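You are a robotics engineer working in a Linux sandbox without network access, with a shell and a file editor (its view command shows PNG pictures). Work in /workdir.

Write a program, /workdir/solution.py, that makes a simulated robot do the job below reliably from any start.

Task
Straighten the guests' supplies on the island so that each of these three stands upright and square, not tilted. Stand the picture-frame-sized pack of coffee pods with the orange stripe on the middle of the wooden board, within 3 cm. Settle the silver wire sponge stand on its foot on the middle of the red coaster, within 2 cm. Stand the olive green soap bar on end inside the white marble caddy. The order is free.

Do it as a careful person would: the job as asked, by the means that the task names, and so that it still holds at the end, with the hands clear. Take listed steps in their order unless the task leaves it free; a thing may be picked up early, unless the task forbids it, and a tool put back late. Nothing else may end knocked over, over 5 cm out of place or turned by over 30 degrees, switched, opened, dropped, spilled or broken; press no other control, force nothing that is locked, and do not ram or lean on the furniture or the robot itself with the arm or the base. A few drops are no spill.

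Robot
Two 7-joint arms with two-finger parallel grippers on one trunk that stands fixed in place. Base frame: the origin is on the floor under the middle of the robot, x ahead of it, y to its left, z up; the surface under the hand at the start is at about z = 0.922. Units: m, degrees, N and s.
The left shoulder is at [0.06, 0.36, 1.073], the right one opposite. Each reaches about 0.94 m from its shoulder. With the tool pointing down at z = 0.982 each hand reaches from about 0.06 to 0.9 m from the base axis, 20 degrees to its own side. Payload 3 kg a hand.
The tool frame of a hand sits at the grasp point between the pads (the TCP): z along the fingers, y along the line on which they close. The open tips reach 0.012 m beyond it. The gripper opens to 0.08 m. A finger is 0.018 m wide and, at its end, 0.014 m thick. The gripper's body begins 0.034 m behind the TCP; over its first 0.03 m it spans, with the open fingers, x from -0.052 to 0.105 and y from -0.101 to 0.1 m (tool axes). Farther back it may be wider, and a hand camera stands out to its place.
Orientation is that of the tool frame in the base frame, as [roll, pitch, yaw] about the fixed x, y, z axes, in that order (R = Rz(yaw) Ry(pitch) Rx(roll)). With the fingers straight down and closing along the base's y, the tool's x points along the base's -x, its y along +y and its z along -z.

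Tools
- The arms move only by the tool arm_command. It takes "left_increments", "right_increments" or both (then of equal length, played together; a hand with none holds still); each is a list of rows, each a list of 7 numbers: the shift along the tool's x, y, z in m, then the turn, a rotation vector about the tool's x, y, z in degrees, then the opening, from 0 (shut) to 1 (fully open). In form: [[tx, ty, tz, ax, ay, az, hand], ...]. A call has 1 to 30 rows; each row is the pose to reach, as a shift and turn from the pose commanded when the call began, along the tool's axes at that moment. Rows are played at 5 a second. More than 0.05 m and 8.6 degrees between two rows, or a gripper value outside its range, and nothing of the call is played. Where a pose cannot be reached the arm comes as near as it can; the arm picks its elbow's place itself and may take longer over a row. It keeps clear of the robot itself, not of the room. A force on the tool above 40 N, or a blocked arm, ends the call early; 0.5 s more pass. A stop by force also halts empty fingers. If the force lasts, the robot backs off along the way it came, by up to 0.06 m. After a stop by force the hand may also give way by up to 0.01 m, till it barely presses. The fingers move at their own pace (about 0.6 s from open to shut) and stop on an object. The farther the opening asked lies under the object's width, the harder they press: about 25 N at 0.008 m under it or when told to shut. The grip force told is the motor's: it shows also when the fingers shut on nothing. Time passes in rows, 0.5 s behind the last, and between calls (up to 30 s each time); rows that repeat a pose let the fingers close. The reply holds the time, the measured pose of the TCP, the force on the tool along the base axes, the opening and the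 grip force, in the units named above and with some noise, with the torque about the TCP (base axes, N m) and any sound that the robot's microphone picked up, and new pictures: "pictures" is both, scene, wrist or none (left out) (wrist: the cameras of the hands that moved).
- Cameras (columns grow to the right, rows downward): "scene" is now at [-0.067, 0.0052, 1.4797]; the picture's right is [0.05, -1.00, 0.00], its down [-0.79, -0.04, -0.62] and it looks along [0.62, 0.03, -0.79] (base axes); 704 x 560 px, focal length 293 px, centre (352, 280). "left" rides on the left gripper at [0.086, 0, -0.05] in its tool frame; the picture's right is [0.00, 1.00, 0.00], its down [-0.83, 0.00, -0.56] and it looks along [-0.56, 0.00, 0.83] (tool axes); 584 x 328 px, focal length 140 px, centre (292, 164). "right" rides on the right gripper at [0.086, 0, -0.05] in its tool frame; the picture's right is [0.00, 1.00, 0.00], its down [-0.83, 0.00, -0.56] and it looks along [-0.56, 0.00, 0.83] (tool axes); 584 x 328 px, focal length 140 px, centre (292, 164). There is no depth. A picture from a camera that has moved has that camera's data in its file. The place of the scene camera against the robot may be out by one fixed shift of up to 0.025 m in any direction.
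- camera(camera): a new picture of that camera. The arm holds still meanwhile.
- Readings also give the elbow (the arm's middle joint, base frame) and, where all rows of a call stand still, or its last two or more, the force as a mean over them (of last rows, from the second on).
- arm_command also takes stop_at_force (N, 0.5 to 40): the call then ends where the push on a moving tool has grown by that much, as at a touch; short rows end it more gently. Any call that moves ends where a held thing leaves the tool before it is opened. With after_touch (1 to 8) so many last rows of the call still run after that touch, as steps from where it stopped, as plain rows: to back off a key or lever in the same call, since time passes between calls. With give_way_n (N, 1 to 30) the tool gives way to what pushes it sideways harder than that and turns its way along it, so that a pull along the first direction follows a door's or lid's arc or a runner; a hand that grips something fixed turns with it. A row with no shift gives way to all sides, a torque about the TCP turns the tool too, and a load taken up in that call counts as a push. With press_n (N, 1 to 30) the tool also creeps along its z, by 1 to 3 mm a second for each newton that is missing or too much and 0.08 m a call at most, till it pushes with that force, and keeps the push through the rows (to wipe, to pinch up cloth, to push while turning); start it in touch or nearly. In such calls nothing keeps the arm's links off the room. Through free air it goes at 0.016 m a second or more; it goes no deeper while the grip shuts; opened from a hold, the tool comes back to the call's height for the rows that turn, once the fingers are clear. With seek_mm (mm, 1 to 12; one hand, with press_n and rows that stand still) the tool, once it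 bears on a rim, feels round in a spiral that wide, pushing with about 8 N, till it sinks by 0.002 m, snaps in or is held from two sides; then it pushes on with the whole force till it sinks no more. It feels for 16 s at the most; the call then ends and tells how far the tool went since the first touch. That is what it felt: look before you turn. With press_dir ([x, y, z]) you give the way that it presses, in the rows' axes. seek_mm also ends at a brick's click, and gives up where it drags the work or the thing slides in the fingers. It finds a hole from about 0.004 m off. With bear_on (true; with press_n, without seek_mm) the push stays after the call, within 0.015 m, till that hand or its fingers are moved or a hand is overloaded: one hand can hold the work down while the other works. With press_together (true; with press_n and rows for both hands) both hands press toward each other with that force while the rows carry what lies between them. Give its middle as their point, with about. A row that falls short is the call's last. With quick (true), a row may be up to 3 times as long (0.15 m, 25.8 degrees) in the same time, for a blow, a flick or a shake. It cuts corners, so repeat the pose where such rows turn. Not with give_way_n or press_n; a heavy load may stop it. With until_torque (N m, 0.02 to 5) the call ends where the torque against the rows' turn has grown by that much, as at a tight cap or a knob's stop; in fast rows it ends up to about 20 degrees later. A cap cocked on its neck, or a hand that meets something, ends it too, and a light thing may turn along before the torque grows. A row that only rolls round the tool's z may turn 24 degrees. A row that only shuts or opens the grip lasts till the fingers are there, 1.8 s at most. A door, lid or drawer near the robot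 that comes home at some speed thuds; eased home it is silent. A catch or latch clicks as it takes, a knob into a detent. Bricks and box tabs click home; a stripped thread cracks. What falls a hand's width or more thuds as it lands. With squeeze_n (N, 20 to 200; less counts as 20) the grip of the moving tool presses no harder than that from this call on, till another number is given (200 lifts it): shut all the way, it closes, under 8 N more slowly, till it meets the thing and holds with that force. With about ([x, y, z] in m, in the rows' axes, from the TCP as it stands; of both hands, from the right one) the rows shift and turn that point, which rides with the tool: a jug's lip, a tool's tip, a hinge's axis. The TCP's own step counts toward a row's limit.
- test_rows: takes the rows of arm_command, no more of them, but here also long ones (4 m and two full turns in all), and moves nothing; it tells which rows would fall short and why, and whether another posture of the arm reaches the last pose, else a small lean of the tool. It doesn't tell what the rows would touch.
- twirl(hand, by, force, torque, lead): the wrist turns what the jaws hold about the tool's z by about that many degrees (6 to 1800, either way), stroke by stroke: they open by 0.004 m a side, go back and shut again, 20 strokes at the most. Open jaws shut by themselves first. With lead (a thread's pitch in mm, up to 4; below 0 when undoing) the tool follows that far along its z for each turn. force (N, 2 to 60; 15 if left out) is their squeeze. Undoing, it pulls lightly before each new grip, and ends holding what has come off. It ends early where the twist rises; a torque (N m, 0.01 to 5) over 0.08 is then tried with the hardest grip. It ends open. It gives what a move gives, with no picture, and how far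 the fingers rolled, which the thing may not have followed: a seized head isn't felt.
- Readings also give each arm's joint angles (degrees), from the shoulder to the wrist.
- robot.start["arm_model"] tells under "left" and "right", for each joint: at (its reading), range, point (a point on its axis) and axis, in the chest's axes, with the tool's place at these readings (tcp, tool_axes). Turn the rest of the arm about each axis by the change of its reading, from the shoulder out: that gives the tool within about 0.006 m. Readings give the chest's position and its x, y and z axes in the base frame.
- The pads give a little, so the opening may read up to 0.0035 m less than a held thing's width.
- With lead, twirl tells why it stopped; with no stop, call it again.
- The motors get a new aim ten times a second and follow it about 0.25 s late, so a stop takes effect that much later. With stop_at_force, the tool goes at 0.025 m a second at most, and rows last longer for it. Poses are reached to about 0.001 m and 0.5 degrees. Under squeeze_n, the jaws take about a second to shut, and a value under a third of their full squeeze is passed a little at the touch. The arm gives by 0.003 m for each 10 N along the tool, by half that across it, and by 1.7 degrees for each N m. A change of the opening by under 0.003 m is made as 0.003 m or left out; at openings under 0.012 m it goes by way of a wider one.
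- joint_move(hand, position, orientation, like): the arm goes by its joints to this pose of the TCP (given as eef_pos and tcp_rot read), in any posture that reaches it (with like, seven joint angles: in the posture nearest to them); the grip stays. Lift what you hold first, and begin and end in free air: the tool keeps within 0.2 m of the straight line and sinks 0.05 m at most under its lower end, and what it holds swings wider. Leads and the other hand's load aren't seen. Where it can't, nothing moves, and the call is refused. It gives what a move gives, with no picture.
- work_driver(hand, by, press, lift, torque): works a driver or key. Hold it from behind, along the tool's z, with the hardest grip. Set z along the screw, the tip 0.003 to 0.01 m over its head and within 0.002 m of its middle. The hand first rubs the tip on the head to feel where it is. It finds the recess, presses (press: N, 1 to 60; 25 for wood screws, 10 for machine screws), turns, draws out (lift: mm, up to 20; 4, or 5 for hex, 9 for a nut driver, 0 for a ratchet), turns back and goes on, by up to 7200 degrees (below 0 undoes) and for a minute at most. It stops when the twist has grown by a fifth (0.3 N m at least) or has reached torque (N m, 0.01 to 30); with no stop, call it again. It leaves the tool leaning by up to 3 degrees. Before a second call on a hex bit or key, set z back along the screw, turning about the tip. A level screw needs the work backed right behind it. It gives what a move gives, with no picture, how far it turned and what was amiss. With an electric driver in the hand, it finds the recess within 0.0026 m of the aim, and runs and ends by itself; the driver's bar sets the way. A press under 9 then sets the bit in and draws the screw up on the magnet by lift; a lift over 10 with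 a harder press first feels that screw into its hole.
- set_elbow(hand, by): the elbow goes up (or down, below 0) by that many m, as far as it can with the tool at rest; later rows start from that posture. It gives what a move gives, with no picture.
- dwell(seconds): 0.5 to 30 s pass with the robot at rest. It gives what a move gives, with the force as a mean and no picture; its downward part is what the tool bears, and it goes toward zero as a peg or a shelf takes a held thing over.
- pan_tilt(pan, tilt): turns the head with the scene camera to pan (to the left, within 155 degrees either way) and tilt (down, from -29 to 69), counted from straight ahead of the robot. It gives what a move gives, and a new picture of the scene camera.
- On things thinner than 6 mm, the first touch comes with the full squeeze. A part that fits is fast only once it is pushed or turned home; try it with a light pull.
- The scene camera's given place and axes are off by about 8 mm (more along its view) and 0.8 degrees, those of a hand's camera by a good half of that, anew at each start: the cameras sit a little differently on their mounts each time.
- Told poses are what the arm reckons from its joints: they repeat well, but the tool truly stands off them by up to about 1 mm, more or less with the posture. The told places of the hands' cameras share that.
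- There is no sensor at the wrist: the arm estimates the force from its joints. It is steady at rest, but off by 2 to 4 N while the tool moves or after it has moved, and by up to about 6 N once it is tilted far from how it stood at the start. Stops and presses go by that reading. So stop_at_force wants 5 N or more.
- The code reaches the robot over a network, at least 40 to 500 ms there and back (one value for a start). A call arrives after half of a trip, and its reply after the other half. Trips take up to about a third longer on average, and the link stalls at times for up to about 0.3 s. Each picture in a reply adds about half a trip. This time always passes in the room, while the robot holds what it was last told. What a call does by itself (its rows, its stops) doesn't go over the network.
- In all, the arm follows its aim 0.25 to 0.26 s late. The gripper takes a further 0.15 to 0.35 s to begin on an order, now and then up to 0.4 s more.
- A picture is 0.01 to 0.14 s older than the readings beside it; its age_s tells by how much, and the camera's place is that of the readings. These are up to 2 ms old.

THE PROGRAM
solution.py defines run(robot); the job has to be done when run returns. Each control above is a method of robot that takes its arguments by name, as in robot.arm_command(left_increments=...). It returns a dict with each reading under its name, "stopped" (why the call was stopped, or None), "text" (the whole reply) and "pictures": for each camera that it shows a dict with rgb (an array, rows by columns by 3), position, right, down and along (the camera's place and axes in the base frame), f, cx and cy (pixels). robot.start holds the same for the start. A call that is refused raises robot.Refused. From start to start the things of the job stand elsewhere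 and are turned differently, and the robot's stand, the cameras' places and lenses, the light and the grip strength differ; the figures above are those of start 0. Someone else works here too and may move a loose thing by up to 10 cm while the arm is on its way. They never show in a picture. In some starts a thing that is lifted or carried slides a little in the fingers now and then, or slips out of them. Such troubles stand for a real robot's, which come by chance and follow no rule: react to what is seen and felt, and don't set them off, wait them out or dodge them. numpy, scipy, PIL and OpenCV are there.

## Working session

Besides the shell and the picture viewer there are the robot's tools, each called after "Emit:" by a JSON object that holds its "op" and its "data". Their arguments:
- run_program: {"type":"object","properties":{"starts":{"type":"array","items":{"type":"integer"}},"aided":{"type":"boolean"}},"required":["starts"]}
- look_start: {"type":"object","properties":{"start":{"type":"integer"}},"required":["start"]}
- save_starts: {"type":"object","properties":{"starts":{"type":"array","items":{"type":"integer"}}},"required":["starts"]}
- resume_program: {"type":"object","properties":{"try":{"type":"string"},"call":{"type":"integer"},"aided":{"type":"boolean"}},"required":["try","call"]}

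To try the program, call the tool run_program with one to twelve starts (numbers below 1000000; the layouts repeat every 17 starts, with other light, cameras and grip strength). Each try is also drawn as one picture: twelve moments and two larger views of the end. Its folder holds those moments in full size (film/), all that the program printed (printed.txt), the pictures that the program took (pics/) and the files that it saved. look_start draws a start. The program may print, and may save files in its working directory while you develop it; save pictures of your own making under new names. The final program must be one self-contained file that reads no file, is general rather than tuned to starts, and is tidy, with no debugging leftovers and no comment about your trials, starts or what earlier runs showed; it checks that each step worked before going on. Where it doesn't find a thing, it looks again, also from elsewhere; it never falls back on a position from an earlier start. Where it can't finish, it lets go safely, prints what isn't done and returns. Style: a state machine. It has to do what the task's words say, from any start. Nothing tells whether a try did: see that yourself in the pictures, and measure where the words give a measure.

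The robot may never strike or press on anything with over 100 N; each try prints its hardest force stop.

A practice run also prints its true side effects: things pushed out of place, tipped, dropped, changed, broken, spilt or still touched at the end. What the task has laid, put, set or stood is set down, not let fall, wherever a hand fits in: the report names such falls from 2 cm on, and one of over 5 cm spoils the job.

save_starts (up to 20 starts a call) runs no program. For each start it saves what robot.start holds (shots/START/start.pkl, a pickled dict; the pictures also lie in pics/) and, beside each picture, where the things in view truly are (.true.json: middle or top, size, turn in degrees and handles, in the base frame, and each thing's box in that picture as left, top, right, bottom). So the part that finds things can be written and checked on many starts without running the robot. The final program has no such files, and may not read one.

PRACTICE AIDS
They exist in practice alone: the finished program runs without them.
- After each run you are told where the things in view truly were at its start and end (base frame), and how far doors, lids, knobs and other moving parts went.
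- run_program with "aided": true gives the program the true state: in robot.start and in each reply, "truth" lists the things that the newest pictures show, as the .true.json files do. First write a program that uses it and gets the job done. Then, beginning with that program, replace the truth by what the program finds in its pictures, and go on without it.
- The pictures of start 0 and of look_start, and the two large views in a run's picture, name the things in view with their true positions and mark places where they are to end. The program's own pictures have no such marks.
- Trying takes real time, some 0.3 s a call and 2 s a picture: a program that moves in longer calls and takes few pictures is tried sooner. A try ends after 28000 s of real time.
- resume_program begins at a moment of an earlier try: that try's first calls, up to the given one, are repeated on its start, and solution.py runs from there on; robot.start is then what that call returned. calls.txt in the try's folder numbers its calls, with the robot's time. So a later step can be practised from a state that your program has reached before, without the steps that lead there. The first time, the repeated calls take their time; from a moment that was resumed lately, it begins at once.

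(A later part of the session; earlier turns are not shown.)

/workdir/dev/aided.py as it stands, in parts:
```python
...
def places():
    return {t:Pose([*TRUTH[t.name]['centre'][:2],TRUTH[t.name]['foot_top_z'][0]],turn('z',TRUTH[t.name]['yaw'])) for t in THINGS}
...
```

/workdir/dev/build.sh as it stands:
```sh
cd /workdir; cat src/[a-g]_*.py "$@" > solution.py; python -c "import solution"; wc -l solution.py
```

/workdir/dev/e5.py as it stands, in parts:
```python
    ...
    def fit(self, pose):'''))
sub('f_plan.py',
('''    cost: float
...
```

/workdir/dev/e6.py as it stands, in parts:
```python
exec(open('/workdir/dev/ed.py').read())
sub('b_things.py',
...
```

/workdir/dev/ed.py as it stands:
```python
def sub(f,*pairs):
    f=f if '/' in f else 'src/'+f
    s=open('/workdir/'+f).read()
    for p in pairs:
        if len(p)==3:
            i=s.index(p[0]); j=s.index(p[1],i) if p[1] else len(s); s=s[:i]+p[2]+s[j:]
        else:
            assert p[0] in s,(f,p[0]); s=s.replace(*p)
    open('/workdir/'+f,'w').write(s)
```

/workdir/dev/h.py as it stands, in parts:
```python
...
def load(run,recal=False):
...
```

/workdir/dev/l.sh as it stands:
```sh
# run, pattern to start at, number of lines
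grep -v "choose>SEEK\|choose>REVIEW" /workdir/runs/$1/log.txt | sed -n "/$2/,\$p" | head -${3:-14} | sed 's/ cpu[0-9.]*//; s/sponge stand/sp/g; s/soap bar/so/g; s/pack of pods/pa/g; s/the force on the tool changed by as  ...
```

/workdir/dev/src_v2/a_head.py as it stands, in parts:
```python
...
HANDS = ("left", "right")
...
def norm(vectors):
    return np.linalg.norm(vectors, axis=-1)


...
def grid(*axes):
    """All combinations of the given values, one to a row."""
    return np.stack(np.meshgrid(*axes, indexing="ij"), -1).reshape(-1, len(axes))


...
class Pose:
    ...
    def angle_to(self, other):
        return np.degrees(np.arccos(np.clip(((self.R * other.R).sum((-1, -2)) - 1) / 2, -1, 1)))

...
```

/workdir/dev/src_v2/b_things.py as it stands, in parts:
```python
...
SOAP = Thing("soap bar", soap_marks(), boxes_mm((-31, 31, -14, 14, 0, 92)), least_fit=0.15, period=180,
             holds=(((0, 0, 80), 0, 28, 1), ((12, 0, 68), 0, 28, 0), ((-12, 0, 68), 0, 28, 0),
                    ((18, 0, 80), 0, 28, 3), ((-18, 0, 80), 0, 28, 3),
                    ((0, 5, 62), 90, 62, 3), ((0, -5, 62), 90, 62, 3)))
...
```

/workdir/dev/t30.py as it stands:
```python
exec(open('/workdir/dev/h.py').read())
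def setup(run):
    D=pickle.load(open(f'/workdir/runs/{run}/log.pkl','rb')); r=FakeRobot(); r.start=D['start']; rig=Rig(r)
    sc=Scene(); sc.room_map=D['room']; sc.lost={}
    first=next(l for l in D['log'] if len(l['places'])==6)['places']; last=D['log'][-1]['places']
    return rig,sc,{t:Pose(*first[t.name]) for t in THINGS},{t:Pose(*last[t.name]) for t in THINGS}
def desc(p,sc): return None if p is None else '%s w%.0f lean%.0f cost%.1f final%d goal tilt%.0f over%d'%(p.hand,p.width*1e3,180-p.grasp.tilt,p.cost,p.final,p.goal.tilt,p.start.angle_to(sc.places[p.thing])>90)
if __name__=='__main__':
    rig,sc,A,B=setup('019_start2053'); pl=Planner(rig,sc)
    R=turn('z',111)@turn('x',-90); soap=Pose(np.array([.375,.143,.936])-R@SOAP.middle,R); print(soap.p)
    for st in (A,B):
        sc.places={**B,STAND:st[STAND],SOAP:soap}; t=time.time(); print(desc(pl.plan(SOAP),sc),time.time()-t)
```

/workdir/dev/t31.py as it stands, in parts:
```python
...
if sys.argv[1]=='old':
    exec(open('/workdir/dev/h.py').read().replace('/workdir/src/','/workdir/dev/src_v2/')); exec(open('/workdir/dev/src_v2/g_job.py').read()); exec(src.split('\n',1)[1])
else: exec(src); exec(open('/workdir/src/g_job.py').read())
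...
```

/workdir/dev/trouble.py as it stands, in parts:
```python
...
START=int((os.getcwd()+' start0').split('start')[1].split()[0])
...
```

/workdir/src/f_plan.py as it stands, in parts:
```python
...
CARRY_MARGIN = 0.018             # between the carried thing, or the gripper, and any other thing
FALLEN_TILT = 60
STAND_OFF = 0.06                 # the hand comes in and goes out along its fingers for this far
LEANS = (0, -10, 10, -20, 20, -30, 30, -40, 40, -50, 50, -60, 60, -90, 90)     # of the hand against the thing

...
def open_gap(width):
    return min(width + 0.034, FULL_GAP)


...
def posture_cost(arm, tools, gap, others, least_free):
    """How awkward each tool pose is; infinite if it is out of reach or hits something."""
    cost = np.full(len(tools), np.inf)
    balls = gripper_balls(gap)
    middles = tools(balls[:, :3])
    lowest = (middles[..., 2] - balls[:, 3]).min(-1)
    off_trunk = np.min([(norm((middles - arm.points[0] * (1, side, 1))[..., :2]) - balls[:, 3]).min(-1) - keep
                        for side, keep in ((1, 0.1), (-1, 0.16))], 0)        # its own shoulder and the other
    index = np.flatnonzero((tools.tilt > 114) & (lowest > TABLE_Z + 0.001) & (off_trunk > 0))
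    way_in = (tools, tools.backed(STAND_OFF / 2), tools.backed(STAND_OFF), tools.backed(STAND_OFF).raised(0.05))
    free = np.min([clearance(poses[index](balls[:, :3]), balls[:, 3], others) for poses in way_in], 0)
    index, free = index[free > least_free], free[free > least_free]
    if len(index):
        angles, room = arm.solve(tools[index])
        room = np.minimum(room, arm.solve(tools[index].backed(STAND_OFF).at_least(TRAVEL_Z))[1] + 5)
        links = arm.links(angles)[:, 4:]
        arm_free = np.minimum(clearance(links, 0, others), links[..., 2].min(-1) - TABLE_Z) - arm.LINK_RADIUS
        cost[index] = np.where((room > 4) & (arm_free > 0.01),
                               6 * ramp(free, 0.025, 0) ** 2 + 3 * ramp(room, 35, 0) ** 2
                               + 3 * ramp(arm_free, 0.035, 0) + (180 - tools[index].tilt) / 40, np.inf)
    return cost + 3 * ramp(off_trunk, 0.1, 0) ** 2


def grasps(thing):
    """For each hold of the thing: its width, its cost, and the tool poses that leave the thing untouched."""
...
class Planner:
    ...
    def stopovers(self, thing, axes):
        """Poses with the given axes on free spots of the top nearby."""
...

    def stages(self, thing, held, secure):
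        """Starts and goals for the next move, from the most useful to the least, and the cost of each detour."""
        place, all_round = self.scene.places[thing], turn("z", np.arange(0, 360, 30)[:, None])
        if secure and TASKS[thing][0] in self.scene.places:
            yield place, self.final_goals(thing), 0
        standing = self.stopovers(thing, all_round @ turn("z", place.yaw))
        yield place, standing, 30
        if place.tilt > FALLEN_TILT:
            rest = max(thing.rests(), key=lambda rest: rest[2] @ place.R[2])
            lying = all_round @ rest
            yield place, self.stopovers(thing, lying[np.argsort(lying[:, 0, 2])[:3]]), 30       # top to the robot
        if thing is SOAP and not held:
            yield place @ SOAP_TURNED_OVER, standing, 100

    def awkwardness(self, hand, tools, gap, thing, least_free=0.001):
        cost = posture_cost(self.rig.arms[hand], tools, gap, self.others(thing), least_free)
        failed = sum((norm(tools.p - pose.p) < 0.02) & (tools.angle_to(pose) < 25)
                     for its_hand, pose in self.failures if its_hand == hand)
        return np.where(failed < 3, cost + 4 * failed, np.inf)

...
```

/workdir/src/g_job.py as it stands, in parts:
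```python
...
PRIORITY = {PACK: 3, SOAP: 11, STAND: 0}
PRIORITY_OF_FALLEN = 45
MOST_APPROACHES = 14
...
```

```bash
cd /workdir && python - <<'E'
exec(open('/workdir/dev/ed.py').read())
sub('f_plan.py',
("""            lying = all_round @ rest
            yield place, self.stopovers(thing, lying[np.argsort(lying[:, 0, 2])[:3]]), 30       # top to the robot
""","""            yield place, self.handiest(thing, self.stopovers(thing, all_round @ rest)), 40
"""),
("    def stages(",'''    def handiest(self, thing, goals):
        """Of some lying poses, those unlike its present one from which the thing is easiest to stand up."""
        place = self.scene.places[thing]
        goals = goals[(norm(goals.p - place.p) > 0.04) | (goals.angle_to(place) > 40)]
        cost = np.full(len(goals), np.inf)
        for hand, (width, extra, poses) in itertools.product(HANDS, grasps(thing)):
            a, b = grid(np.flatnonzero(poses.tilt > 180 - MOST_LEAN), np.arange(len(goals))).T
            np.minimum.at(cost, b, extra + self.awkwardness(hand, goals[b] @ poses[a], open_gap(width), thing))
        return goals[cost < cost.min(initial=np.inf) + 3]

    def stages('''),
("(tools.tilt > 114) & (lowest","(tools.tilt > 180 - MOST_LEAN) & (lowest"),
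("FALLEN_TILT = 60\n","FALLEN_TILT = 60\nMOST_LEAN = 66                   # of the hand, from straight down\n"))
sub('g_job.py',("PRIORITY_OF_FALLEN = 45","PRIORITY_OF_FALLEN = 50"))
E
(OMP_NUM_THREADS=1 timeout 1500 python dev/t31.py new so 4 'range(0,17,2)' > dev/o0.txt 2>&1 &  OMP_NUM_THREADS=1 timeout 1500 python dev/t31.py new so 4 'range(1,17,2)' > dev/o1.txt 2>&1; wait); cat dev/o0.txt; echo; cat dev/o1.txt
```

```text
Still running in the background as job /tmp/bash_jobs.1000/df5666f61ecd (pid 6879).
```

```bash
cd /workdir && cat dev/o0.txt dev/o1.txt
```

```text
0 uFo uFo uFo Fo | 2 Fo uFo uFo lluFo | 4 uoFo Foo lluoFo Foo | 6 uFo luFo uFo Fo | 8 Fo Fo Fo Fo | 10 uFo Fo uFo Fo | 12 Fo Fo uFo Fo | 14 uFo o! Fo Fo | 16 uoFo luFoo uFoo uFoo | Counter({'ok': 35, 'fail': 1})
1 Fo lFo uFo lFo | 3 luFo uFo luFo uFo | 5 Fo Fo Fo uFo | 7 uFo Fo Fo Fo | 9 luFo Fo uFo Fo | 11 uoFo uFoo lFoo luoFo | 13 oXF Fo Fo o! | 15 Fo Fo uFo oXF | Counter({'ok': 29, 'over': 2, 'fail': 1})
```

```bash
cd /workdir && (OMP_NUM_THREADS=1 python dev/t31.py new so 4 '{13:0,14:1}' > dev/o0.txt 2>&1 &  OMP_NUM_THREADS=1 python dev/t31.py new so 4 '{13:3,15:3}' > dev/o1.txt 2>&1; wait); cat dev/o0.txt; echo; cat dev/o1.txt
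```

```text
{'coaster': ([0.26, 0.09], 5), 'soap bar': ([0.32, 0.36], -139), 'pack of pods': ([0.63, -0.18], -113), 'caddy': ([0.65, 0.09], -89), 'wooden board': ([0.63, -0.18], 157), 'sponge stand': ([0.27, -0.25], -10)}
right w32 lean10 cost3.9 final1 goal tilt0 over0 [ 0.27 -0.25  0.97] [0. 0. 1.] [0.26 0.1  0.97] [0. 0. 1.]
left w28 lean50 cost105.3 final0 goal tilt0 over1 [0.29 0.33 0.95] [ 0.76  0.66 -0.  ] [0.29 0.28 0.97] [0. 0. 1.]
left w28 lean20 cost12.9 final1 goal tilt0 over0 [0.29 0.28 0.97] [0. 0. 1.] [0.65 0.06 0.98] [0. 0. 1.]
13 oXF | {'coaster': ([0.43, 0.36], -3), 'soap bar': ([0.57, 0.22], -87), 'pack of pods': ([0.53, -0.13], -103), 'caddy': ([0.65, 0.14], -90), 'wooden board': ([0.53, -0.13], 167), 'sponge stand': ([0.27, 0.16], 170)}
left w32 lean0 cost2.9 final1 goal tilt0 over0 [0.27 0.16 0.97] [0. 0. 1.] [0.44 0.35 0.97] [0. 0. 1.]
14 o! | Counter({'over': 1, 'fail': 1})

{'coaster': ([0.26, 0.09], 5), 'soap bar': ([0.27, 0.25], -12), 'pack of pods': ([0.63, -0.18], -113), 'caddy': ([0.65, 0.09], -89), 'wooden board': ([0.63, -0.18], 157), 'sponge stand': ([0.27, -0.25], -10)}
right w32 lean10 cost3.9 final1 goal tilt0 over0 [ 0.27 -0.25  0.97] [0. 0. 1.] [0.26 0.1  0.97] [0. 0. 1.]
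13 o! | {'coaster': ([0.39, 0.15], -31), 'soap bar': ([0.61, 0.3], 120), 'pack of pods': ([0.43, -0.11], -90), 'caddy': ([0.6, 0.14], -90), 'wooden board': ([0.43, -0.11], 90), 'sponge stand': ([0.24, -0.06], -121)}
left w32 lean0 cost3.9 final1 goal tilt0 over0 [ 0.24 -0.06  0.97] [0. 0. 1.] [0.4  0.15 0.97] [0. 0. 1.]
left w62 lean40 cost116.7 final0 goal tilt0 over1 [0.57 0.27 0.94] [ 0.87  0.5  -0.  ] [0.52 0.27 0.97] [0. 0. 1.]
left w28 lean0 cost13.9 final1 goal tilt0 over0 [0.52 0.27 0.97] [0. 0. 1.] [0.6  0.11 0.98] [0. 0. 1.]
15 oXF | Counter({'fail': 1, 'over': 1})
```

```bash
cd /workdir && python - <<'E'
exec(open('/workdir/dev/ed.py').read())
sub('f_plan.py',("LEANS = (0, -10, 10, -20, 20, -30, 30, -40, 40, -50, 50, -60, 60, -90, 90)     # of the hand against the thing",
"LEANS = sorted([*range(-60, 61, 10), -90, 90, -125, 125], key=abs)      # of the hand against the thing"))
E
(OMP_NUM_THREADS=1 python dev/t31.py new so 4 '{13:0,14:1}' > dev/o0.txt 2>&1 &  OMP_NUM_THREADS=1 python dev/t31.py new so 4 '{13:3,15:3}' > dev/o1.txt 2>&1; wait); cat dev/o0.txt dev/o1.txt | sed 's/{.coaster.*//'
```

```text
left w28 lean125 cost49.0 final0 goal tilt90 over0 [0.29 0.33 0.95] [-0.76 -0.66  0.  ] [0.34 0.28 0.95] [-0.87 -0.5   0.  ]
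right w28 lean60 cost22.1 final1 goal tilt0 over0 [0.34 0.28 0.95] [-0.87 -0.5   0.  ] [0.65 0.06 0.98] [0. 0. 1.]
right w32 lean10 cost3.9 final1 goal tilt0 over0 [ 0.27 -0.25  0.97] [0. 0. 1.] [0.26 0.1  0.97] [0. 0. 1.]
13 lFo | 
left w32 lean0 cost2.9 final1 goal tilt0 over0 [0.27 0.16 0.97] [0. 0. 1.] [0.44 0.35 0.97] [0. 0. 1.]
14 o! | Counter({'ok': 1, 'fail': 1})

right w32 lean10 cost3.9 final1 goal tilt0 over0 [ 0.27 -0.25  0.97] [0. 0. 1.] [0.26 0.1  0.97] [0. 0. 1.]
13 o! | 
left w32 lean0 cost3.9 final1 goal tilt0 over0 [ 0.24 -0.06  0.97] [0. 0. 1.] [0.4  0.15 0.97] [0. 0. 1.]
left w62 lean40 cost116.7 final0 goal tilt0 over1 [0.57 0.27 0.94] [ 0.87  0.5  -0.  ] [0.52 0.27 0.97] [0. 0. 1.]
left w28 lean0 cost13.9 final1 goal tilt0 over0 [0.52 0.27 0.97] [0. 0. 1.] [0.6  0.11 0.98] [0. 0. 1.]
15 oXF | Counter({'fail': 1, 'over': 1})
```

```bash
cd /workdir && python - <<'E'
exec(open('/workdir/dev/ed.py').read())
sub('f_plan.py',
("""            yield place, self.handiest(thing, self.stopovers(thing, all_round @ rest)), 40
""","""            lying = self.stopovers(thing, all_round @ rest)
            elsewhere = (norm(lying.p - place.p) > 0.04) | (lying.angle_to(place) > 40)
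            yield place, self.handiest(thing, lying if held else lying[elsewhere]), 40
"""),
('''        """Of some lying poses, those unlike''',"        cost = np.full(len(goals), np.inf)",'''        """Of some lying poses, those from which the thing is easiest to stand up."""
'''))
E
cat dev/trouble.py; (OMP_NUM_THREADS=1 timeout 570 python dev/t31.py old sp 2  > dev/o0.txt 2>&1 &  OMP_NUM_THREADS=1 timeout 570 python dev/t31.py new sp 2  > dev/o1.txt 2>&1; wait); cat dev/o0.txt; echo; cat dev/o1.txt
```

```text
import os
START=int((os.getcwd()+' start0').split('start')[1].split()[0])
# thing, share of route, tilt axis in thing frame, degrees
DROPS={
 51:[(STAND,.5,'x',35)], 52:[(STAND,.5,'x',-35)], 54:[(STAND,.5,'y',35)], 56:[(STAND,.6,'y',-35),(SOAP,.93,'x',0)],
 57:[(SOAP,1,'x',0),(PACK,.7,'x',0)], 58:[(SOAP,.85,'x',0),(STAND,.9,'x',0)],
}.get(START,[])
_carry=Job.carry
def carry(self):
    plan,rig=self.plan,self.rig
    for d in DROPS:
        if d[0] is plan.thing:
            DROPS.remove(d); R=self.route[:max(3,round(d[1]*len(self.route)))]
            rig.play({plan.hand:R},step=.018,degrees=5)
            if not self.holds(): return State.RECOVER
            P=self.scene.places[plan.thing]
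            if d[3]: rig.move(plan.hand,P@Pose(R=turn(d[2],d[3]))@plan.grasp)
            T=rig.pose(plan.hand); rig.set_gap(plan.hand,.08 if d[3] else plan.width+.012)
            if d[3] or plan.thing is not SOAP: rig.move(plan.hand,T.backed(.07))
            rig.set_gap(plan.hand,0); TRAIL.append('!DROP'); log('DROP',d[1:])
            return State.RECOVER
    return _carry(self)
Job.carry=carry
0 ! F | 1 F F | 2 F F | 3 ! F | 4 F F | 5 F ! | 6 F F | 7 F F | 8 F F | 9 F F | 10 F F | 11 F F | 12 F F | 13 F F | 14 F F | 15 F F | 16 F F | Counter({'ok': 31, 'fail': 3})

0 ! F | 1 F F | 2 F F | 3 lF F | 4 F F | 5 F lF | 6 F F | 7 F F | 8 F F | 9 F F | 10 F F | 11 F F | 12 F F | 13 F F | 14 F F | 15 F F | 16 F F | Counter({'ok': 33, 'fail': 1})
```

```bash
cd /workdir && python - <<'E'
exec(open('/workdir/dev/ed.py').read())
sub('dev/trouble.py',(" 51:[","}.get(START"," 98:[(SOAP,.4,'x',35)], 86:[(SOAP,.35,'x',-35)], 88:[(SOAP,.3,'y',50)], 89:[(SOAP,.25,'x',35)], 91:[(SOAP,.4,'y',-50)], 96:[(SOAP,.3,'x',-35)],\n"))
E
sh dev/build.sh dev/trace.py dev/trouble.py
```

```text
1596 solution.py
```

Emit:
{"op": "run_program", "data": {"starts": [98,86,88,89,91,96], "aided": true}}

```text
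start 98: the program ran to its end; ended at 477 s after 223 calls; force stops 0; side effects: none; picture: runs/021_start98/film.png
truly, at the start (base frame, m): pack of refillable pods middle [0.537, 0.114, 1.004], turned -90.0 degrees; serving board top [0.634, -0.181, 0.944], turned 157.0 degrees; wire sponge stand middle [0.265, -0.252, 1.014], turned -11.0 degrees; silicone coaster middle [0.265, 0.09, 0.924], turned -86.0 degrees; olive soap bar middle [0.311, 0.305, 0.968], turned 150.0 degrees; wooden board middle [0.634, -0.181, 0.933], turned 157.0 degrees; bottle stopper middle [0.661, 0.143, 0.983], turned -96.0 degrees; bottle stopper middle [0.63, 0.112, 0.975], turned -96.0 degrees; marble caddy middle [0.647, 0.091, 0.985], turned -90.0 degrees; sprung end of the white-tipped tension rod middle [0.592, -0.419, 0.885], slid to -0.0 (shut 0.0, open 0.05); sprung end of the grey-tipped tension rod middle [0.35, 0.467, 0.93], slid to -0.0 (shut 0.0, open 0.05); white-tipped tension rod middle [0.403, -0.419, 0.885], turned 0.0 degrees
truly, at the end (base frame, m): pack of refillable pods middle [0.634, -0.181, 1.026], turned -113.0 degrees; serving board top [0.634, -0.181, 0.944], turned 157.0 degrees; wire sponge stand middle [0.256, 0.098, 1.019], turned 4.0 degrees; silicone coaster middle [0.265, 0.09, 0.924], turned -86.0 degrees; olive soap bar middle [0.646, 0.063, 0.975], turned -179.0 degrees; sprung end of the grey-tipped tension rod middle [0.35, 0.467, 0.93], slid to -0.0 (shut 0.0, open 0.05); white-tipped tension rod middle [0.403, -0.419, 0.885], turned 0.0 degrees; hand towel middle [0.575, 0.598, 0.933], its own corners [[0.487, 0.46, 0.925], [0.494, 0.457, 0.93], [0.501, 0.459, 0.936], [0.488, 0.475, 0.941]], 26% lying open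; wooden board middle [0.634, -0.181, 0.933], turned 157.0 degrees; grey-tipped tension rod middle [0.35, 0.655, 0.93], turned -90.0 degrees; sprung end of the white-tipped tension rod middle [0.592, -0.419, 0.885], slid to -0.0 (shut 0.0, open 0.05)
truly, parts that move: sprung end of the white-tipped tension rod slides from 0 (shut) to 50 (open) mm: -0 at the start, -0 to -0 on the way, -0 at the end; sprung end of the grey-tipped tension rod slides from 0 (shut) to 50 (open) mm: -0 at the start, -0 to -0 on the way, -0 at the end; left island drawer slides from 0 (shut) to 300 (open) mm: 0 at the start, 0 to 0 on the way, 0 at the end; right island drawer slides from 0 (shut) to 300 (open) mm: 0 at the start, 0 to 0 on the way, 0 at the end
 pa so?so0 so!car?so0 so- so spM?so0 sp

start 86: the program ran to its end; ended at 369 s after 168 calls; force stops 0; side effects: none; picture: runs/021_start86/film.png
truly, at the start (base frame, m): pack of refillable pods middle [0.391, 0.196, 1.004], turned -90.0 degrees; serving board top [0.556, -0.135, 0.944], turned -174.0 degrees; wire sponge stand middle [0.306, 0.118, 1.014], turned 6.0 degrees; silicone coaster middle [0.301, 0.35, 0.924], turned -142.0 degrees; olive soap bar middle [0.441, 0.299, 0.968], turned -166.0 degrees; marble caddy well top [0.646, 0.141, 0.929], turned -90.0 degrees; wooden board middle [0.556, -0.135, 0.933], turned -174.0 degrees; marble caddy middle [0.646, 0.141, 0.985], turned -90.0 degrees; bottle stopper middle [0.629, 0.162, 0.975], turned -96.0 degrees; sprung end of the grey-tipped tension rod middle [0.35, 0.517, 0.93], slid to -0.0 (shut 0.0, open 0.05); bottle stopper middle [0.66, 0.193, 0.983], turned -96.0 degrees; sprung end of the white-tipped tension rod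 middle [0.592, -0.369, 0.885], slid to -0.0 (shut 0.0, open 0.05); hand towel middle [0.575, 0.649, 0.933], its own corners [[0.486, 0.51, 0.925], [0.494, 0.507, 0.93], [0.501, 0.509, 0.936], [0.488, 0.525, 0.941]], 26% lying open; grey-tipped tension rod middle [0.35, 0.705, 0.93], turned -90.0 degrees
truly, at the end (base frame, m): pack of refillable pods middle [0.556, -0.135, 1.026], turned -84.0 degrees; serving board top [0.556, -0.135, 0.944], turned -174.0 degrees; wire sponge stand middle [0.3, 0.364, 1.019], turned -51.0 degrees; silicone coaster middle [0.301, 0.35, 0.924], turned -142.0 degrees; olive soap bar middle [0.647, 0.115, 0.975], turned -180.0 degrees; sprung end of the grey-tipped tension rod middle [0.35, 0.517, 0.93], slid to -0.0 (shut 0.0, open 0.05); white-tipped tension rod middle [0.403, -0.369, 0.885], turned 0.0 degrees; wooden board middle [0.556, -0.135, 0.933], turned -174.0 degrees; sprung end of the white-tipped tension rod middle [0.592, -0.369, 0.885], slid to -0.0 (shut 0.0, open 0.05); bottle stopper middle [0.66, 0.193, 0.983], turned -96.0 degrees; bottle stopper middle [0.629, 0.162, 0.975], turned -96.0 degrees; hand towel middle [0.575, 0.649, 0.933], its own corners [[0.486, 0.51, 0.925], [0.494, 0.507, 0.93], [0.501, 0.509, 0.936], [0.488, 0.525, 0.941]], 26% lying open
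truly, parts that move: sprung end of the grey-tipped tension rod slides from 0 (shut) to 50 (open) mm: -0 at the start, -0 to -0 on the way, -0 at the end; sprung end of the white-tipped tension rod slides from 0 (shut) to 50 (open) mm: -0 at the start, -0 to -0 on the way, -0 at the end; right island drawer slides from 0 (shut) to 300 (open) mm: 0 at the start, 0 to 0 on the way, 0 at the end; left island drawer slides from 0 (shut) to 300 (open) mm: 0 at the start, 0 to 0 on the way, 0 at the end
 paM?so0 pa so!DROP?so0 so sp

start 88: the program ran to its end; ended at 1112 s after 660 calls; force stops 6, the hardest at 50 N; side effects: soap bar tipped; picture: runs/021_start88/film.png
truly, at the start (base frame, m): pack of refillable pods middle [0.474, 0.159, 1.004], turned -90.0 degrees; serving board top [0.481, -0.258, 0.944], turned -175.0 degrees; wire sponge stand middle [0.27, 0.075, 1.014], turned 39.0 degrees; silicone coaster middle [0.28, 0.251, 0.924], turned 85.0 degrees; olive soap bar middle [0.581, 0.372, 0.968], turned 171.0 degrees; marble caddy well top [0.597, 0.091, 0.929], turned -90.0 degrees; marble caddy middle [0.597, 0.091, 0.985], turned -90.0 degrees; wooden board middle [0.481, -0.258, 0.933], turned -175.0 degrees; bottle stopper middle [0.58, 0.112, 0.975], turned -96.0 degrees; sprung end of the grey-tipped tension rod middle [0.3, 0.467, 0.93], slid to -0.0 (shut 0.0, open 0.05); bottle stopper middle [0.611, 0.143, 0.983], turned -96.0 degrees; hand towel middle [0.525, 0.598, 0.933], its own corners [[0.437, 0.46, 0.925], [0.444, 0.457, 0.93], [0.451, 0.459, 0.936], [0.438, 0.475, 0.941]], 26% lying open; hand towel middle [0.739, 0.399, 0.928], its own corners [[0.651, 0.117, 0.925], [0.654, 0.117, 0.931], [0.657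, 0.674, 0.931], [0.655, 0.676, 0.925]], 53% lying open; grey-tipped tension rod middle [0.3, 0.655, 0.93], turned -90.0 degrees; sprung end of the white-tipped tension rod middle [0.542, -0.419, 0.885], slid to -0.0 (shut 0.0, open 0.05)
truly, at the end (base frame, m): pack of refillable pods middle [0.481, -0.257, 1.026], turned -85.0 degrees; serving board top [0.481, -0.258, 0.944], turned -175.0 degrees; wire sponge stand middle [0.29, 0.241, 1.019], turned 175.0 degrees; silicone coaster middle [0.28, 0.251, 0.924], turned 85.0 degrees; olive soap bar middle [0.449, 0.257, 0.936], turned 80.0 degrees; sprung end of the grey-tipped tension rod middle [0.3, 0.467, 0.93], slid to -0.0 (shut 0.0, open 0.05); bottle stopper middle [0.611, 0.143, 0.983], turned -96.0 degrees; wooden board middle [0.481, -0.258, 0.933], turned -175.0 degrees; bottle stopper middle [0.58, 0.112, 0.975], turned -96.0 degrees; hand towel middle [0.525, 0.598, 0.933], its own corners [[0.437, 0.46, 0.925], [0.444, 0.457, 0.93], [0.451, 0.459, 0.936], [0.438, 0.475, 0.941]], 26% lying open; marble caddy middle [0.597, 0.091, 0.985], turned -90.0 degrees; hand towel middle [0.739, 0.399, 0.928], its own corners [[0.651, 0.117, 0.925], [0.654, 0.117, 0.931], [0.657, 0.674, 0.931], [0.655, 0.676, 0.925]], 53% lying open; white-tipped tension rod middle [0.353, -0.419, 0.885], turned 0.0 degrees; grey-tipped tension rod middle [0.3, 0.655, 0.93], turned -90.0 degrees; sprung end of the white-tipped tension rod middle [0.542, -0.419, 0.885], slid to -0.0 (shut 0.0, open 0.05); left island drawer middle [0.331, 0.538, 0.784], slid to 0.0 (shut 0.0, open 0.3)
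truly, parts that move: sprung end of the grey-tipped tension rod slides from 0 (shut) to 50 (open) mm: -0 at the start, -0 to -0 on the way, -0 at the end; sprung end of the white-tipped tension rod slides from 0 (shut) to 50 (open) mm: -0 at the start, -0 to -0 on the way, -0 at the end; left island drawer slides from 0 (shut) to 300 (open) mm: 0 at the start, 0 to 0 on the way, 0 at the end; right island drawer slides from 0 (shut) to 300 (open) mm: 0 at the start, 0 to 0 on the way, 0 at the end
Not done: the soap bar does not stand at its place (caddy).
 pa so!DROP?so90 so~!app?so90 so~!app?so90?pa0 so~!app?so90 so~!app?so90 so~!app?so90 so~!app?so90 so~!app?so90 so~!app?so90 so~!app?so90 so~!app?so90 so~!app?so90 so~!app?so90 so~!app?so90 sp!app?sp0 sp!app?sp0 sp-- sp!app?sp0 sp!app?sp0 sp

start 89: the program ran to its end; ended at 458 s after 203 calls; force stops 0; side effects: none; picture: runs/021_start89/film.png
truly, at the start (base frame, m): pack of refillable pods middle [0.257, 0.123, 1.004], turned -90.0 degrees; serving board top [0.538, -0.26, 0.944], turned 88.0 degrees; wire sponge stand middle [0.308, -0.18, 1.014], turned -50.0 degrees; silicone coaster middle [0.343, 0.271, 0.924], turned -77.0 degrees; olive soap bar middle [0.39, 0.042, 0.968], turned -7.0 degrees; wooden board middle [0.538, -0.26, 0.933], turned 88.0 degrees; bottle stopper middle [0.661, 0.093, 0.983], turned -96.0 degrees; bottle stopper middle [0.63, 0.062, 0.975], turned -96.0 degrees; marble caddy middle [0.647, 0.041, 0.985], turned -90.0 degrees; sprung end of the grey-tipped tension rod middle [0.35, 0.417, 0.93], slid to -0.0 (shut 0.0, open 0.05); white-tipped tension rod middle [0.403, -0.469, 0.885], turned 0.0 degrees; hand towel middle [0.789, 0.349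, 0.928], its own corners [[0.701, 0.067, 0.925], [0.704, 0.067, 0.931], [0.707, 0.624, 0.931], [0.705, 0.626, 0.925]], 53% lying open; right island drawer middle [0.381, -0.071, 0.784], slid to 0.0 (shut 0.0, open 0.3); hand towel middle [0.575, 0.548, 0.933], its own corners [[0.487, 0.41, 0.925], [0.494, 0.407, 0.93], [0.501, 0.409, 0.936], [0.488, 0.425, 0.941]], 26% lying open
truly, at the end (base frame, m): pack of refillable pods middle [0.538, -0.259, 1.026], turned -92.0 degrees; serving board top [0.538, -0.26, 0.944], turned 88.0 degrees; wire sponge stand middle [0.348, 0.283, 1.019], turned -79.0 degrees; silicone coaster middle [0.343, 0.271, 0.924], turned -77.0 degrees; olive soap bar middle [0.645, 0.013, 0.975], turned 1.0 degrees; sprung end of the grey-tipped tension rod middle [0.35, 0.417, 0.93], slid to -0.0 (shut 0.0, open 0.05); wooden board middle [0.538, -0.26, 0.933], turned 88.0 degrees; hand towel middle [0.575, 0.548, 0.933], its own corners [[0.487, 0.41, 0.925], [0.494, 0.407, 0.93], [0.501, 0.409, 0.936], [0.488, 0.425, 0.941]], 26% lying open; grey-tipped tension rod middle [0.35, 0.605, 0.93], turned -90.0 degrees; white-tipped tension rod middle [0.403, -0.469, 0.885], turned 0.0 degrees; sprung end of the white-tipped tension rod middle [0.592, -0.469, 0.885], slid to -0.0 (shut 0.0, open 0.05)
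truly, parts that move: sprung end of the grey-tipped tension rod slides from 0 (shut) to 50 (open) mm: -0 at the start, -0 to -0 on the way, -0 at the end; right island drawer slides from 0 (shut) to 300 (open) mm: 0 at the start, 0 to 0 on the way, 0 at the end; sprung end of the white-tipped tension rod slides from 0 (shut) to 50 (open) mm: -0 at the start, -0 to -0 on the way, -0 at the end; left island drawer slides from 0 (shut) to 300 (open) mm: 0 at the start, 0 to 0 on the way, 0 at the end
 so!DROP?so90 so~- so~- pa so sp

start 91: the program ran to its end; ended at 762 s after 327 calls; force stops 0; side effects: none; picture: runs/021_start91/film.png
truly, at the start (base frame, m): pack of refillable pods middle [0.48, 0.255, 1.004], turned -90.0 degrees; serving board top [0.484, -0.187, 0.944], turned -84.0 degrees; wire sponge stand middle [0.247, -0.15, 1.014], turned -175.0 degrees; silicone coaster middle [0.312, 0.076, 0.924], turned 103.0 degrees; olive soap bar middle [0.352, 0.326, 0.968], turned 101.0 degrees; marble caddy well top [0.597, 0.091, 0.929], turned -90.0 degrees; wooden board middle [0.484, -0.187, 0.933], turned -84.0 degrees; bottle stopper middle [0.611, 0.143, 0.983], turned -96.0 degrees; bottle stopper middle [0.58, 0.112, 0.975], turned -96.0 degrees; hand towel middle [0.739, 0.399, 0.928], its own corners [[0.651, 0.117, 0.925], [0.654, 0.117, 0.931], [0.657, 0.674, 0.931], [0.655, 0.676, 0.925]], 53% lying open; hand towel middle [0.525, 0.598, 0.933], its own corners [[0.437, 0.46, 0.925], [0.444, 0.457, 0.93], [0.451, 0.459, 0.936], [0.438, 0.475, 0.941]], 26% lying open; sprung end of the grey-tipped tension rod middle [0.3, 0.467, 0.93], slid to -0.0 (shut 0.0, open 0.05); marble caddy middle [0.597, 0.091, 0.985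], turned -90.0 degrees; sprung end of the white-tipped tension rod middle [0.542, -0.419, 0.885], slid to -0.0 (shut 0.0, open 0.05); white-tipped tension rod middle [0.353, -0.419, 0.885], turned 0.0 degrees
truly, at the end (base frame, m): pack of refillable pods middle [0.485, -0.187, 1.026], turned -84.0 degrees; serving board top [0.484, -0.187, 0.944], turned -84.0 degrees; wire sponge stand middle [0.324, 0.07, 1.019], turned -167.0 degrees; silicone coaster middle [0.312, 0.076, 0.924], turned 103.0 degrees; olive soap bar middle [0.587, 0.064, 0.975], turned -180.0 degrees; sprung end of the grey-tipped tension rod middle [0.3, 0.467, 0.93], slid to -0.0 (shut 0.0, open 0.05); wooden board middle [0.484, -0.187, 0.933], turned -84.0 degrees; white-tipped tension rod middle [0.353, -0.419, 0.885], turned 0.0 degrees; hand towel middle [0.525, 0.598, 0.933], its own corners [[0.437, 0.46, 0.925], [0.444, 0.457, 0.93], [0.451, 0.459, 0.936], [0.438, 0.475, 0.941]], 26% lying open; sprung end of the white-tipped tension rod middle [0.542, -0.419, 0.885], slid to -0.0 (shut 0.0, open 0.05); bottle stopper middle [0.61, 0.143, 0.983], turned -96.0 degrees; grey-tipped tension rod middle [0.3, 0.655, 0.93], turned -90.0 degrees
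truly, parts that move: sprung end of the grey-tipped tension rod slides from 0 (shut) to 50 (open) mm: -0 at the start, -0 to -0 on the way, -0 at the end; sprung end of the white-tipped tension rod slides from 0 (shut) to 50 (open) mm: -0 at the start, -0 to -0 on the way, -0 at the end; right island drawer slides from 0 (shut) to 300 (open) mm: 0 at the start, 0 to 0 on the way, 0 at the end; left island drawer slides from 0 (shut) to 300 (open) mm: 0 at the start, 0 to 0 on the way, 0 at the end
 pa so!DROP?so90 so!aba?so0 spM?so0 spM?so0 sp so!gra?so0 so!gra?so0 so!gra?so0 so!gra?so0 so

start 96: the program ran to its end; ended at 786 s after 304 calls; force stops 0; side effects: sponge stand tipped; sponge stand is still touched; sponge stand was dropped, not set down; picture: runs/021_start96/film.png
truly, at the start (base frame, m): pack of refillable pods middle [0.206, 0.1, 1.004], turned -90.0 degrees; serving board top [0.479, -0.18, 0.944], turned 11.0 degrees; wire sponge stand middle [0.223, -0.114, 1.014], turned 70.0 degrees; silicone coaster middle [0.286, 0.304, 0.924], turned 117.0 degrees; olive soap bar middle [0.347, 0.059, 0.968], turned -31.0 degrees; marble caddy well top [0.597, 0.091, 0.929], turned -90.0 degrees; bottle stopper middle [0.611, 0.143, 0.983], turned -96.0 degrees; bottle stopper middle [0.58, 0.112, 0.975], turned -96.0 degrees; wooden board middle [0.479, -0.18, 0.933], turned 11.0 degrees; marble caddy middle [0.597, 0.091, 0.985], turned -90.0 degrees; sprung end of the grey-tipped tension rod middle [0.3, 0.467, 0.93], slid to -0.0 (shut 0.0, open 0.05); hand towel middle [0.739, 0.399, 0.928], its own corners [[0.651, 0.117, 0.925], [0.654, 0.117, 0.931], [0.657, 0.674, 0.931], [0.655, 0.676, 0.925]], 53% lying open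; hand towel middle [0.525, 0.598, 0.933], its own corners [[0.437, 0.46, 0.925], [0.444, 0.457, 0.93], [0.451, 0.459, 0.936], [0.438, 0.475, 0.941]], 26% lying open
truly, at the end (base frame, m): pack of refillable pods middle [0.479, -0.178, 1.026], turned -81.0 degrees; serving board top [0.479, -0.18, 0.944], turned 11.0 degrees; wire sponge stand middle [-0.024, -0.177, 0.778], turned -88.0 degrees; silicone coaster middle [0.286, 0.304, 0.924], turned 117.0 degrees; olive soap bar middle [0.596, 0.064, 0.975], turned 0.0 degrees; sprung end of the grey-tipped tension rod middle [0.3, 0.467, 0.93], slid to -0.0 (shut 0.0, open 0.05); wooden board middle [0.479, -0.18, 0.933], turned 11.0 degrees; white-tipped tension rod middle [0.353, -0.419, 0.885], turned 0.0 degrees; hand towel middle [0.525, 0.598, 0.933], its own corners [[0.437, 0.46, 0.925], [0.444, 0.457, 0.93], [0.451, 0.459, 0.936], [0.438, 0.475, 0.941]], 26% lying open; sprung end of the white-tipped tension rod middle [0.542, -0.419, 0.885], slid to -0.0 (shut 0.0, open 0.05); bottle stopper middle [0.611, 0.143, 0.983], turned -96.0 degrees; grey-tipped tension rod middle [0.3, 0.655, 0.93], turned -90.0 degrees
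truly, parts that move: sprung end of the grey-tipped tension rod slides from 0 (shut) to 50 (open) mm: -0 at the start, -0 to -0 on the way, -0 at the end; sprung end of the white-tipped tension rod slides from 0 (shut) to 50 (open) mm: -0 at the start, -0 to -0 on the way, -0 at the end; right island drawer slides from 0 (shut) to 300 (open) mm: 0 at the start, 0 to 0 on the way, 0 at the end; left island drawer slides from 0 (shut) to 300 (open) mm: 0 at the start, 0 to 0 on the way, 0 at the end
Not done: the sponge stand does not stand at its place (coaster).
 so!DROP?so90 so~- so pa sp!car?sp97 sp~!car?sp97 sp~-!aba?sp97 sp!graH-!car???
```

```bash
cd /workdir && cp dev/final_v2.py solution.py; sh dev/l.sh 021_start88 "DROP" 34 200; python - <<'E'
import pickle
d=pickle.load(open('/workdir/runs/021_start88/log.pkl','rb'))
g=None
for k,l in enumerate(d['log'][30:70],30):
    if l['group']==g: continue
    g=l['group']; r=l['reading']; print(k,l['tag'],r['time_s'],*[[round(x*100) for x in r[h+'_eef_pos']]+[round(x) for x in r[h+'_joint angles']] for h in ('left','right')])
E
```

```text
DROP (0.3, 'y', 50)
  164 recover>CHOOSE v34 LOST so  
   play:  ['left hand out of reach, approached as far as the arm can: row 3 (row 3: joint 5, 6 at its end (1 is at the shoulder); short by .014 m and 0.0 degrees)']
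   play:  ['left hand out of reach, approached as far as the arm can: row 2 (row 2: joint 5, 6 at its end (1 is at the shoulder); short by .012 m and 5.0 degrees)']
   play:  ['left hand out of reach, approached as far as the arm can: row 2 (row 2: joint 5, 6 at its end (1 is at the shoulder); short by .012 m and 0.0 degrees)']
   play:  ['left hand out of reach, approached as far as the arm can: row 2 (row 2: joint 5, 6 at its end (1 is at the shoulder); short by .012 m and 5.0 degrees)']
   play:  ['left hand out of reach, approached as far as the arm can: row 2 (row 2: joint 5, 6 at its end (1 is at the shoulder); short by .011 m and 0.0 degrees)']
   play:  ['left hand out of reach, approached as far as the arm can: row 2 (row 2: joint 5, 6 at its end (1 is at the shoulder); short by .012 m and 5.0 degrees)']
   play:  ['left hand out of reach, approached as far as the arm can: row 2 (row 2: joint 5, 6 at its end (1 is at the shoulder); short by .01 m and 0.0 degrees)']
   play:  ['left hand out of reach, approached as far as the arm can: row 1 (row 1: joint 5, 6 at its end (1 is at the shoulder); short by .003 m and 1.0 degrees)']
   play:  ['left hand out of reach, approached as far as the arm can: row 2 (row 2: joint 5, 6 at its end (1 is at the shoulder); short by .009 m and 0.0 degrees)']
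   play:  ['left hand out of reach, approached as far as the arm can: row 1 (row 1: joint 5, 6 at its end (1 is at the shoulder); short by .006 m and 2.0 degrees)']
   play:  ['left hand out of reach, approached as far as the arm can: row 2 (row 2: joint 5, 6 at its end (1 is at the shoulder); short by .008 m and 0.0 degrees)']
   play:  ['left hand out of reach, approached as far as the arm can: row 1 (row 1: joint 5, 6 at its end (1 is at the shoulder); short by .006 m and 2.0 degrees)']
   play:  ['right hand out of reach, approached as far as the arm can: row 7 (row 7: the arm is stretched; short by .01 m and 3.0 degrees)']
  185 seek>CHOOSE v41 soap(449 258 936 y80 t90) true[.449, .257, .936] y80.0 t90  
  185 choose>APPROACH v41 so left w62 lean90 cost45.0 final0 soap(499 258 936 y90 t90) 
   play:  ['left hand out of reach, approached as far as the arm can: row 1 (row 1: joint 5, 6 at its end (1 is at the shoulder); short by .008 m and 0.0 degrees)']
   play:  ['left hand out of reach, approached as far as the arm can: row 2 (row 2: joint 5, 6 at its end (1 is at the shoulder); short by .007 m and 6.0 degrees)']
  206 approach>RECOVER v41  
   play:  ['left hand out of reach, approached as far as the arm can: row 2 (row 2: joint 5, 6 at its end (1 is at the shoulder); short by .01 m and 0.0 degrees)']
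  210 recover>CHOOSE v41 LOST so  
   play:  ['left hand out of reach, approached as far as the arm can: row 2 (row 2: joint 5, 6 at its end (1 is at the shoulder); short by .009 m and 5.0 degrees)']
   play:  ['left hand out of reach, approached as far as the arm can: row 2 (row 2: joint 5, 6 at its end (1 is at the shoulder); short by .006 m and 0.0 degrees)']
   play:  ['left hand out of reach, approached as far as the arm can: row 2 (row 2: joint 5, 6 at its end (1 is at the shoulder); short by .009 m and 5.0 degrees)']
   play:  ['left hand out of reach, approached as far as the arm can: row 1 (row 1: joint 5, 6 at its end (1 is at the shoulder); short by .003 m and 2.0 degrees)']
   play:  ['left hand out of reach, approached as far as the arm can: row 2 (row 2: joint 5, 6 at its end (1 is at the shoulder); short by .005 m and 0.0 degrees)']
   play:  ['left hand out of reach, approached as far as the arm can: row 1 (row 1: joint 5, 6 at its end (1 is at the shoulder); short by .003 m and 2.0 degrees)']
   play:  ['left hand out of reach, approached as far as the arm can: row 1 (row 1: joint 5, 6 at its end (1 is at the shoulder); short by .007 m and 2.0 degrees)']
   play:  ['left hand out of reach, approached as far as the arm can: row 1 (row 1: joint 5, 6 at its end (1 is at the shoulder); short by .007 m and 2.0 degrees)']
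  228 seek>CHOOSE v48 soap(450 258 936 y81 t90) true[.449, .257, .936] y80.0 t90  
  228 choose>APPROACH v48 so left w62 lean60 cost43.8 final0 soap(500 258 968 y141 t0) 
   play:  ['left hand out of reach, approached as far as the arm can: row 1 (row 1: joint 5, 6 at its end (1 is at the shoulder); short by .007 m and 0.0 degrees)']
   play:  ['left hand out of reach, approached as far as the arm can: row 1 (row 1: joint 5, 6 at its end (1 is at the shoulder); short by .003 m and 2.0 degrees)']
30 approach 128.9 [58, 37, 106, -30, -4, 28, 124, 2, 59, -12] [45, -35, 121, 19, -38, -25, 136, 20, 73, -84]
31 grasp 136.8 [58, 37, 100, -29, 0, 28, 129, 0, 50, -10] [45, -35, 121, 19, -38, -25, 136, 20, 73, -84]
34 seek 172.1 [38, 30, 117, 22, -45, -1, 145, 162, -33, -162] [39, 8, 121, 20, -18, 29, 123, 14, 49, -13]
36 seek 178.6 [39, 31, 118, 23, -44, -4, 143, 163, -33, -166] [52, 8, 121, 19, 6, 22, 96, 15, 65, -54]
38 seek 185.1 [39, 31, 118, 24, -44, -6, 143, 163, -33, -169] [64, 8, 121, 23, 49, 22, 28, 8, 102, -82]
40 seek 185.1 [39, 31, 118, 24, -44, -6, 143, 163, -33, -169] [64, 8, 121, 23, 49, 22, 28, 8, 102, -82]
41 seek 217.1 [40, 31, 118, 25, -42, -9, 141, 163, -33, -173] [32, 7, 121, -14, -46, 54, 124, 45, 71, -29]
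43 seek 222.7 [40, 32, 118, 25, -42, -9, 141, 163, -32, -176] [45, 7, 121, -32, -13, 70, 105, 25, 72, -58]
45 seek 228.2 [40, 32, 118, 27, -42, -10, 141, 162, -33, -176] [58, 7, 121, -9, 36, 66, 69, -14, 88, -74]
47 seek 228.2 [40, 32, 118, 27, -42, -10, 141, 162, -33, -176] [58, 7, 121, -9, 36, 66, 69, -14, 88, -74]
48 seek 259.2 [41, 32, 118, 27, -41, -12, 140, 163, -32, -181] [32, 7, 121, -80, 27, 145, 126, -22, 60, 19]
50 seek 264.6 [41, 32, 118, 28, -41, -13, 139, 162, -33, -182] [45, 7, 121, -60, 13, 111, 106, -2, 67, -39]
52 seek 269.0 [41, 32, 118, 27, -41, -14, 140, 164, -33, -185] [58, 7, 121, -109, -34, 122, 66, 47, 99, -103]
54 seek 269.0 [41, 32, 118, 27, -41, -14, 140, 164, -33, -185] [58, 7, 121, -109, -34, 122, 66, 47, 99, -103]
55 seek 285.2 [42, 31, 118, 30, -38, -14, 138, 163, -33, -186] [35, -45, 121, -144, 76, 140, 145, -21, 82, -42]
57 seek 290.6 [43, 30, 118, 31, -37, -13, 137, 163, -33, -185] [48, -45, 121, -114, 59, 122, 118, -24, 91, -71]
59 seek 296.2 [42, 27, 118, 32, -36, -10, 136, 162, -33, -182] [61, -45, 121, -72, 54, 98, 77, -28, 113, -103]
61 seek 296.2 [42, 27, 118, 32, -36, -10, 136, 162, -33, -182] [61, -45, 121, -72, 54, 98, 77, -28, 113, -103]
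62 seek 327.3 [43, 27, 118, 32, -36, -11, 136, 163, -33, -187] [32, 7, 121, -78, 28, 144, 126, -23, 60, 20]
64 seek 331.7 [43, 28, 118, 34, -36, -12, 136, 162, -33, -188] [45, 7, 121, -57, 16, 109, 106, -6, 67, -37]
66 seek 337.1 [43, 28, 118, 34, -36, -13, 136, 162, -33, -188] [58, 7, 121, -10, 38, 69, 69, -17, 89, -73]
68 seek 337.1 [43, 28, 118, 34, -36, -13, 136, 162, -33, -188] [58, 7, 121, -10, 38, 69, 69, -17, 89, -73]
69 seek 367.3 [43, 28, 118, 33, -36, -13, 136, 164, -33, -192] [32, 7, 121, -79, 28, 145, 126, -23, 60, 20]
```

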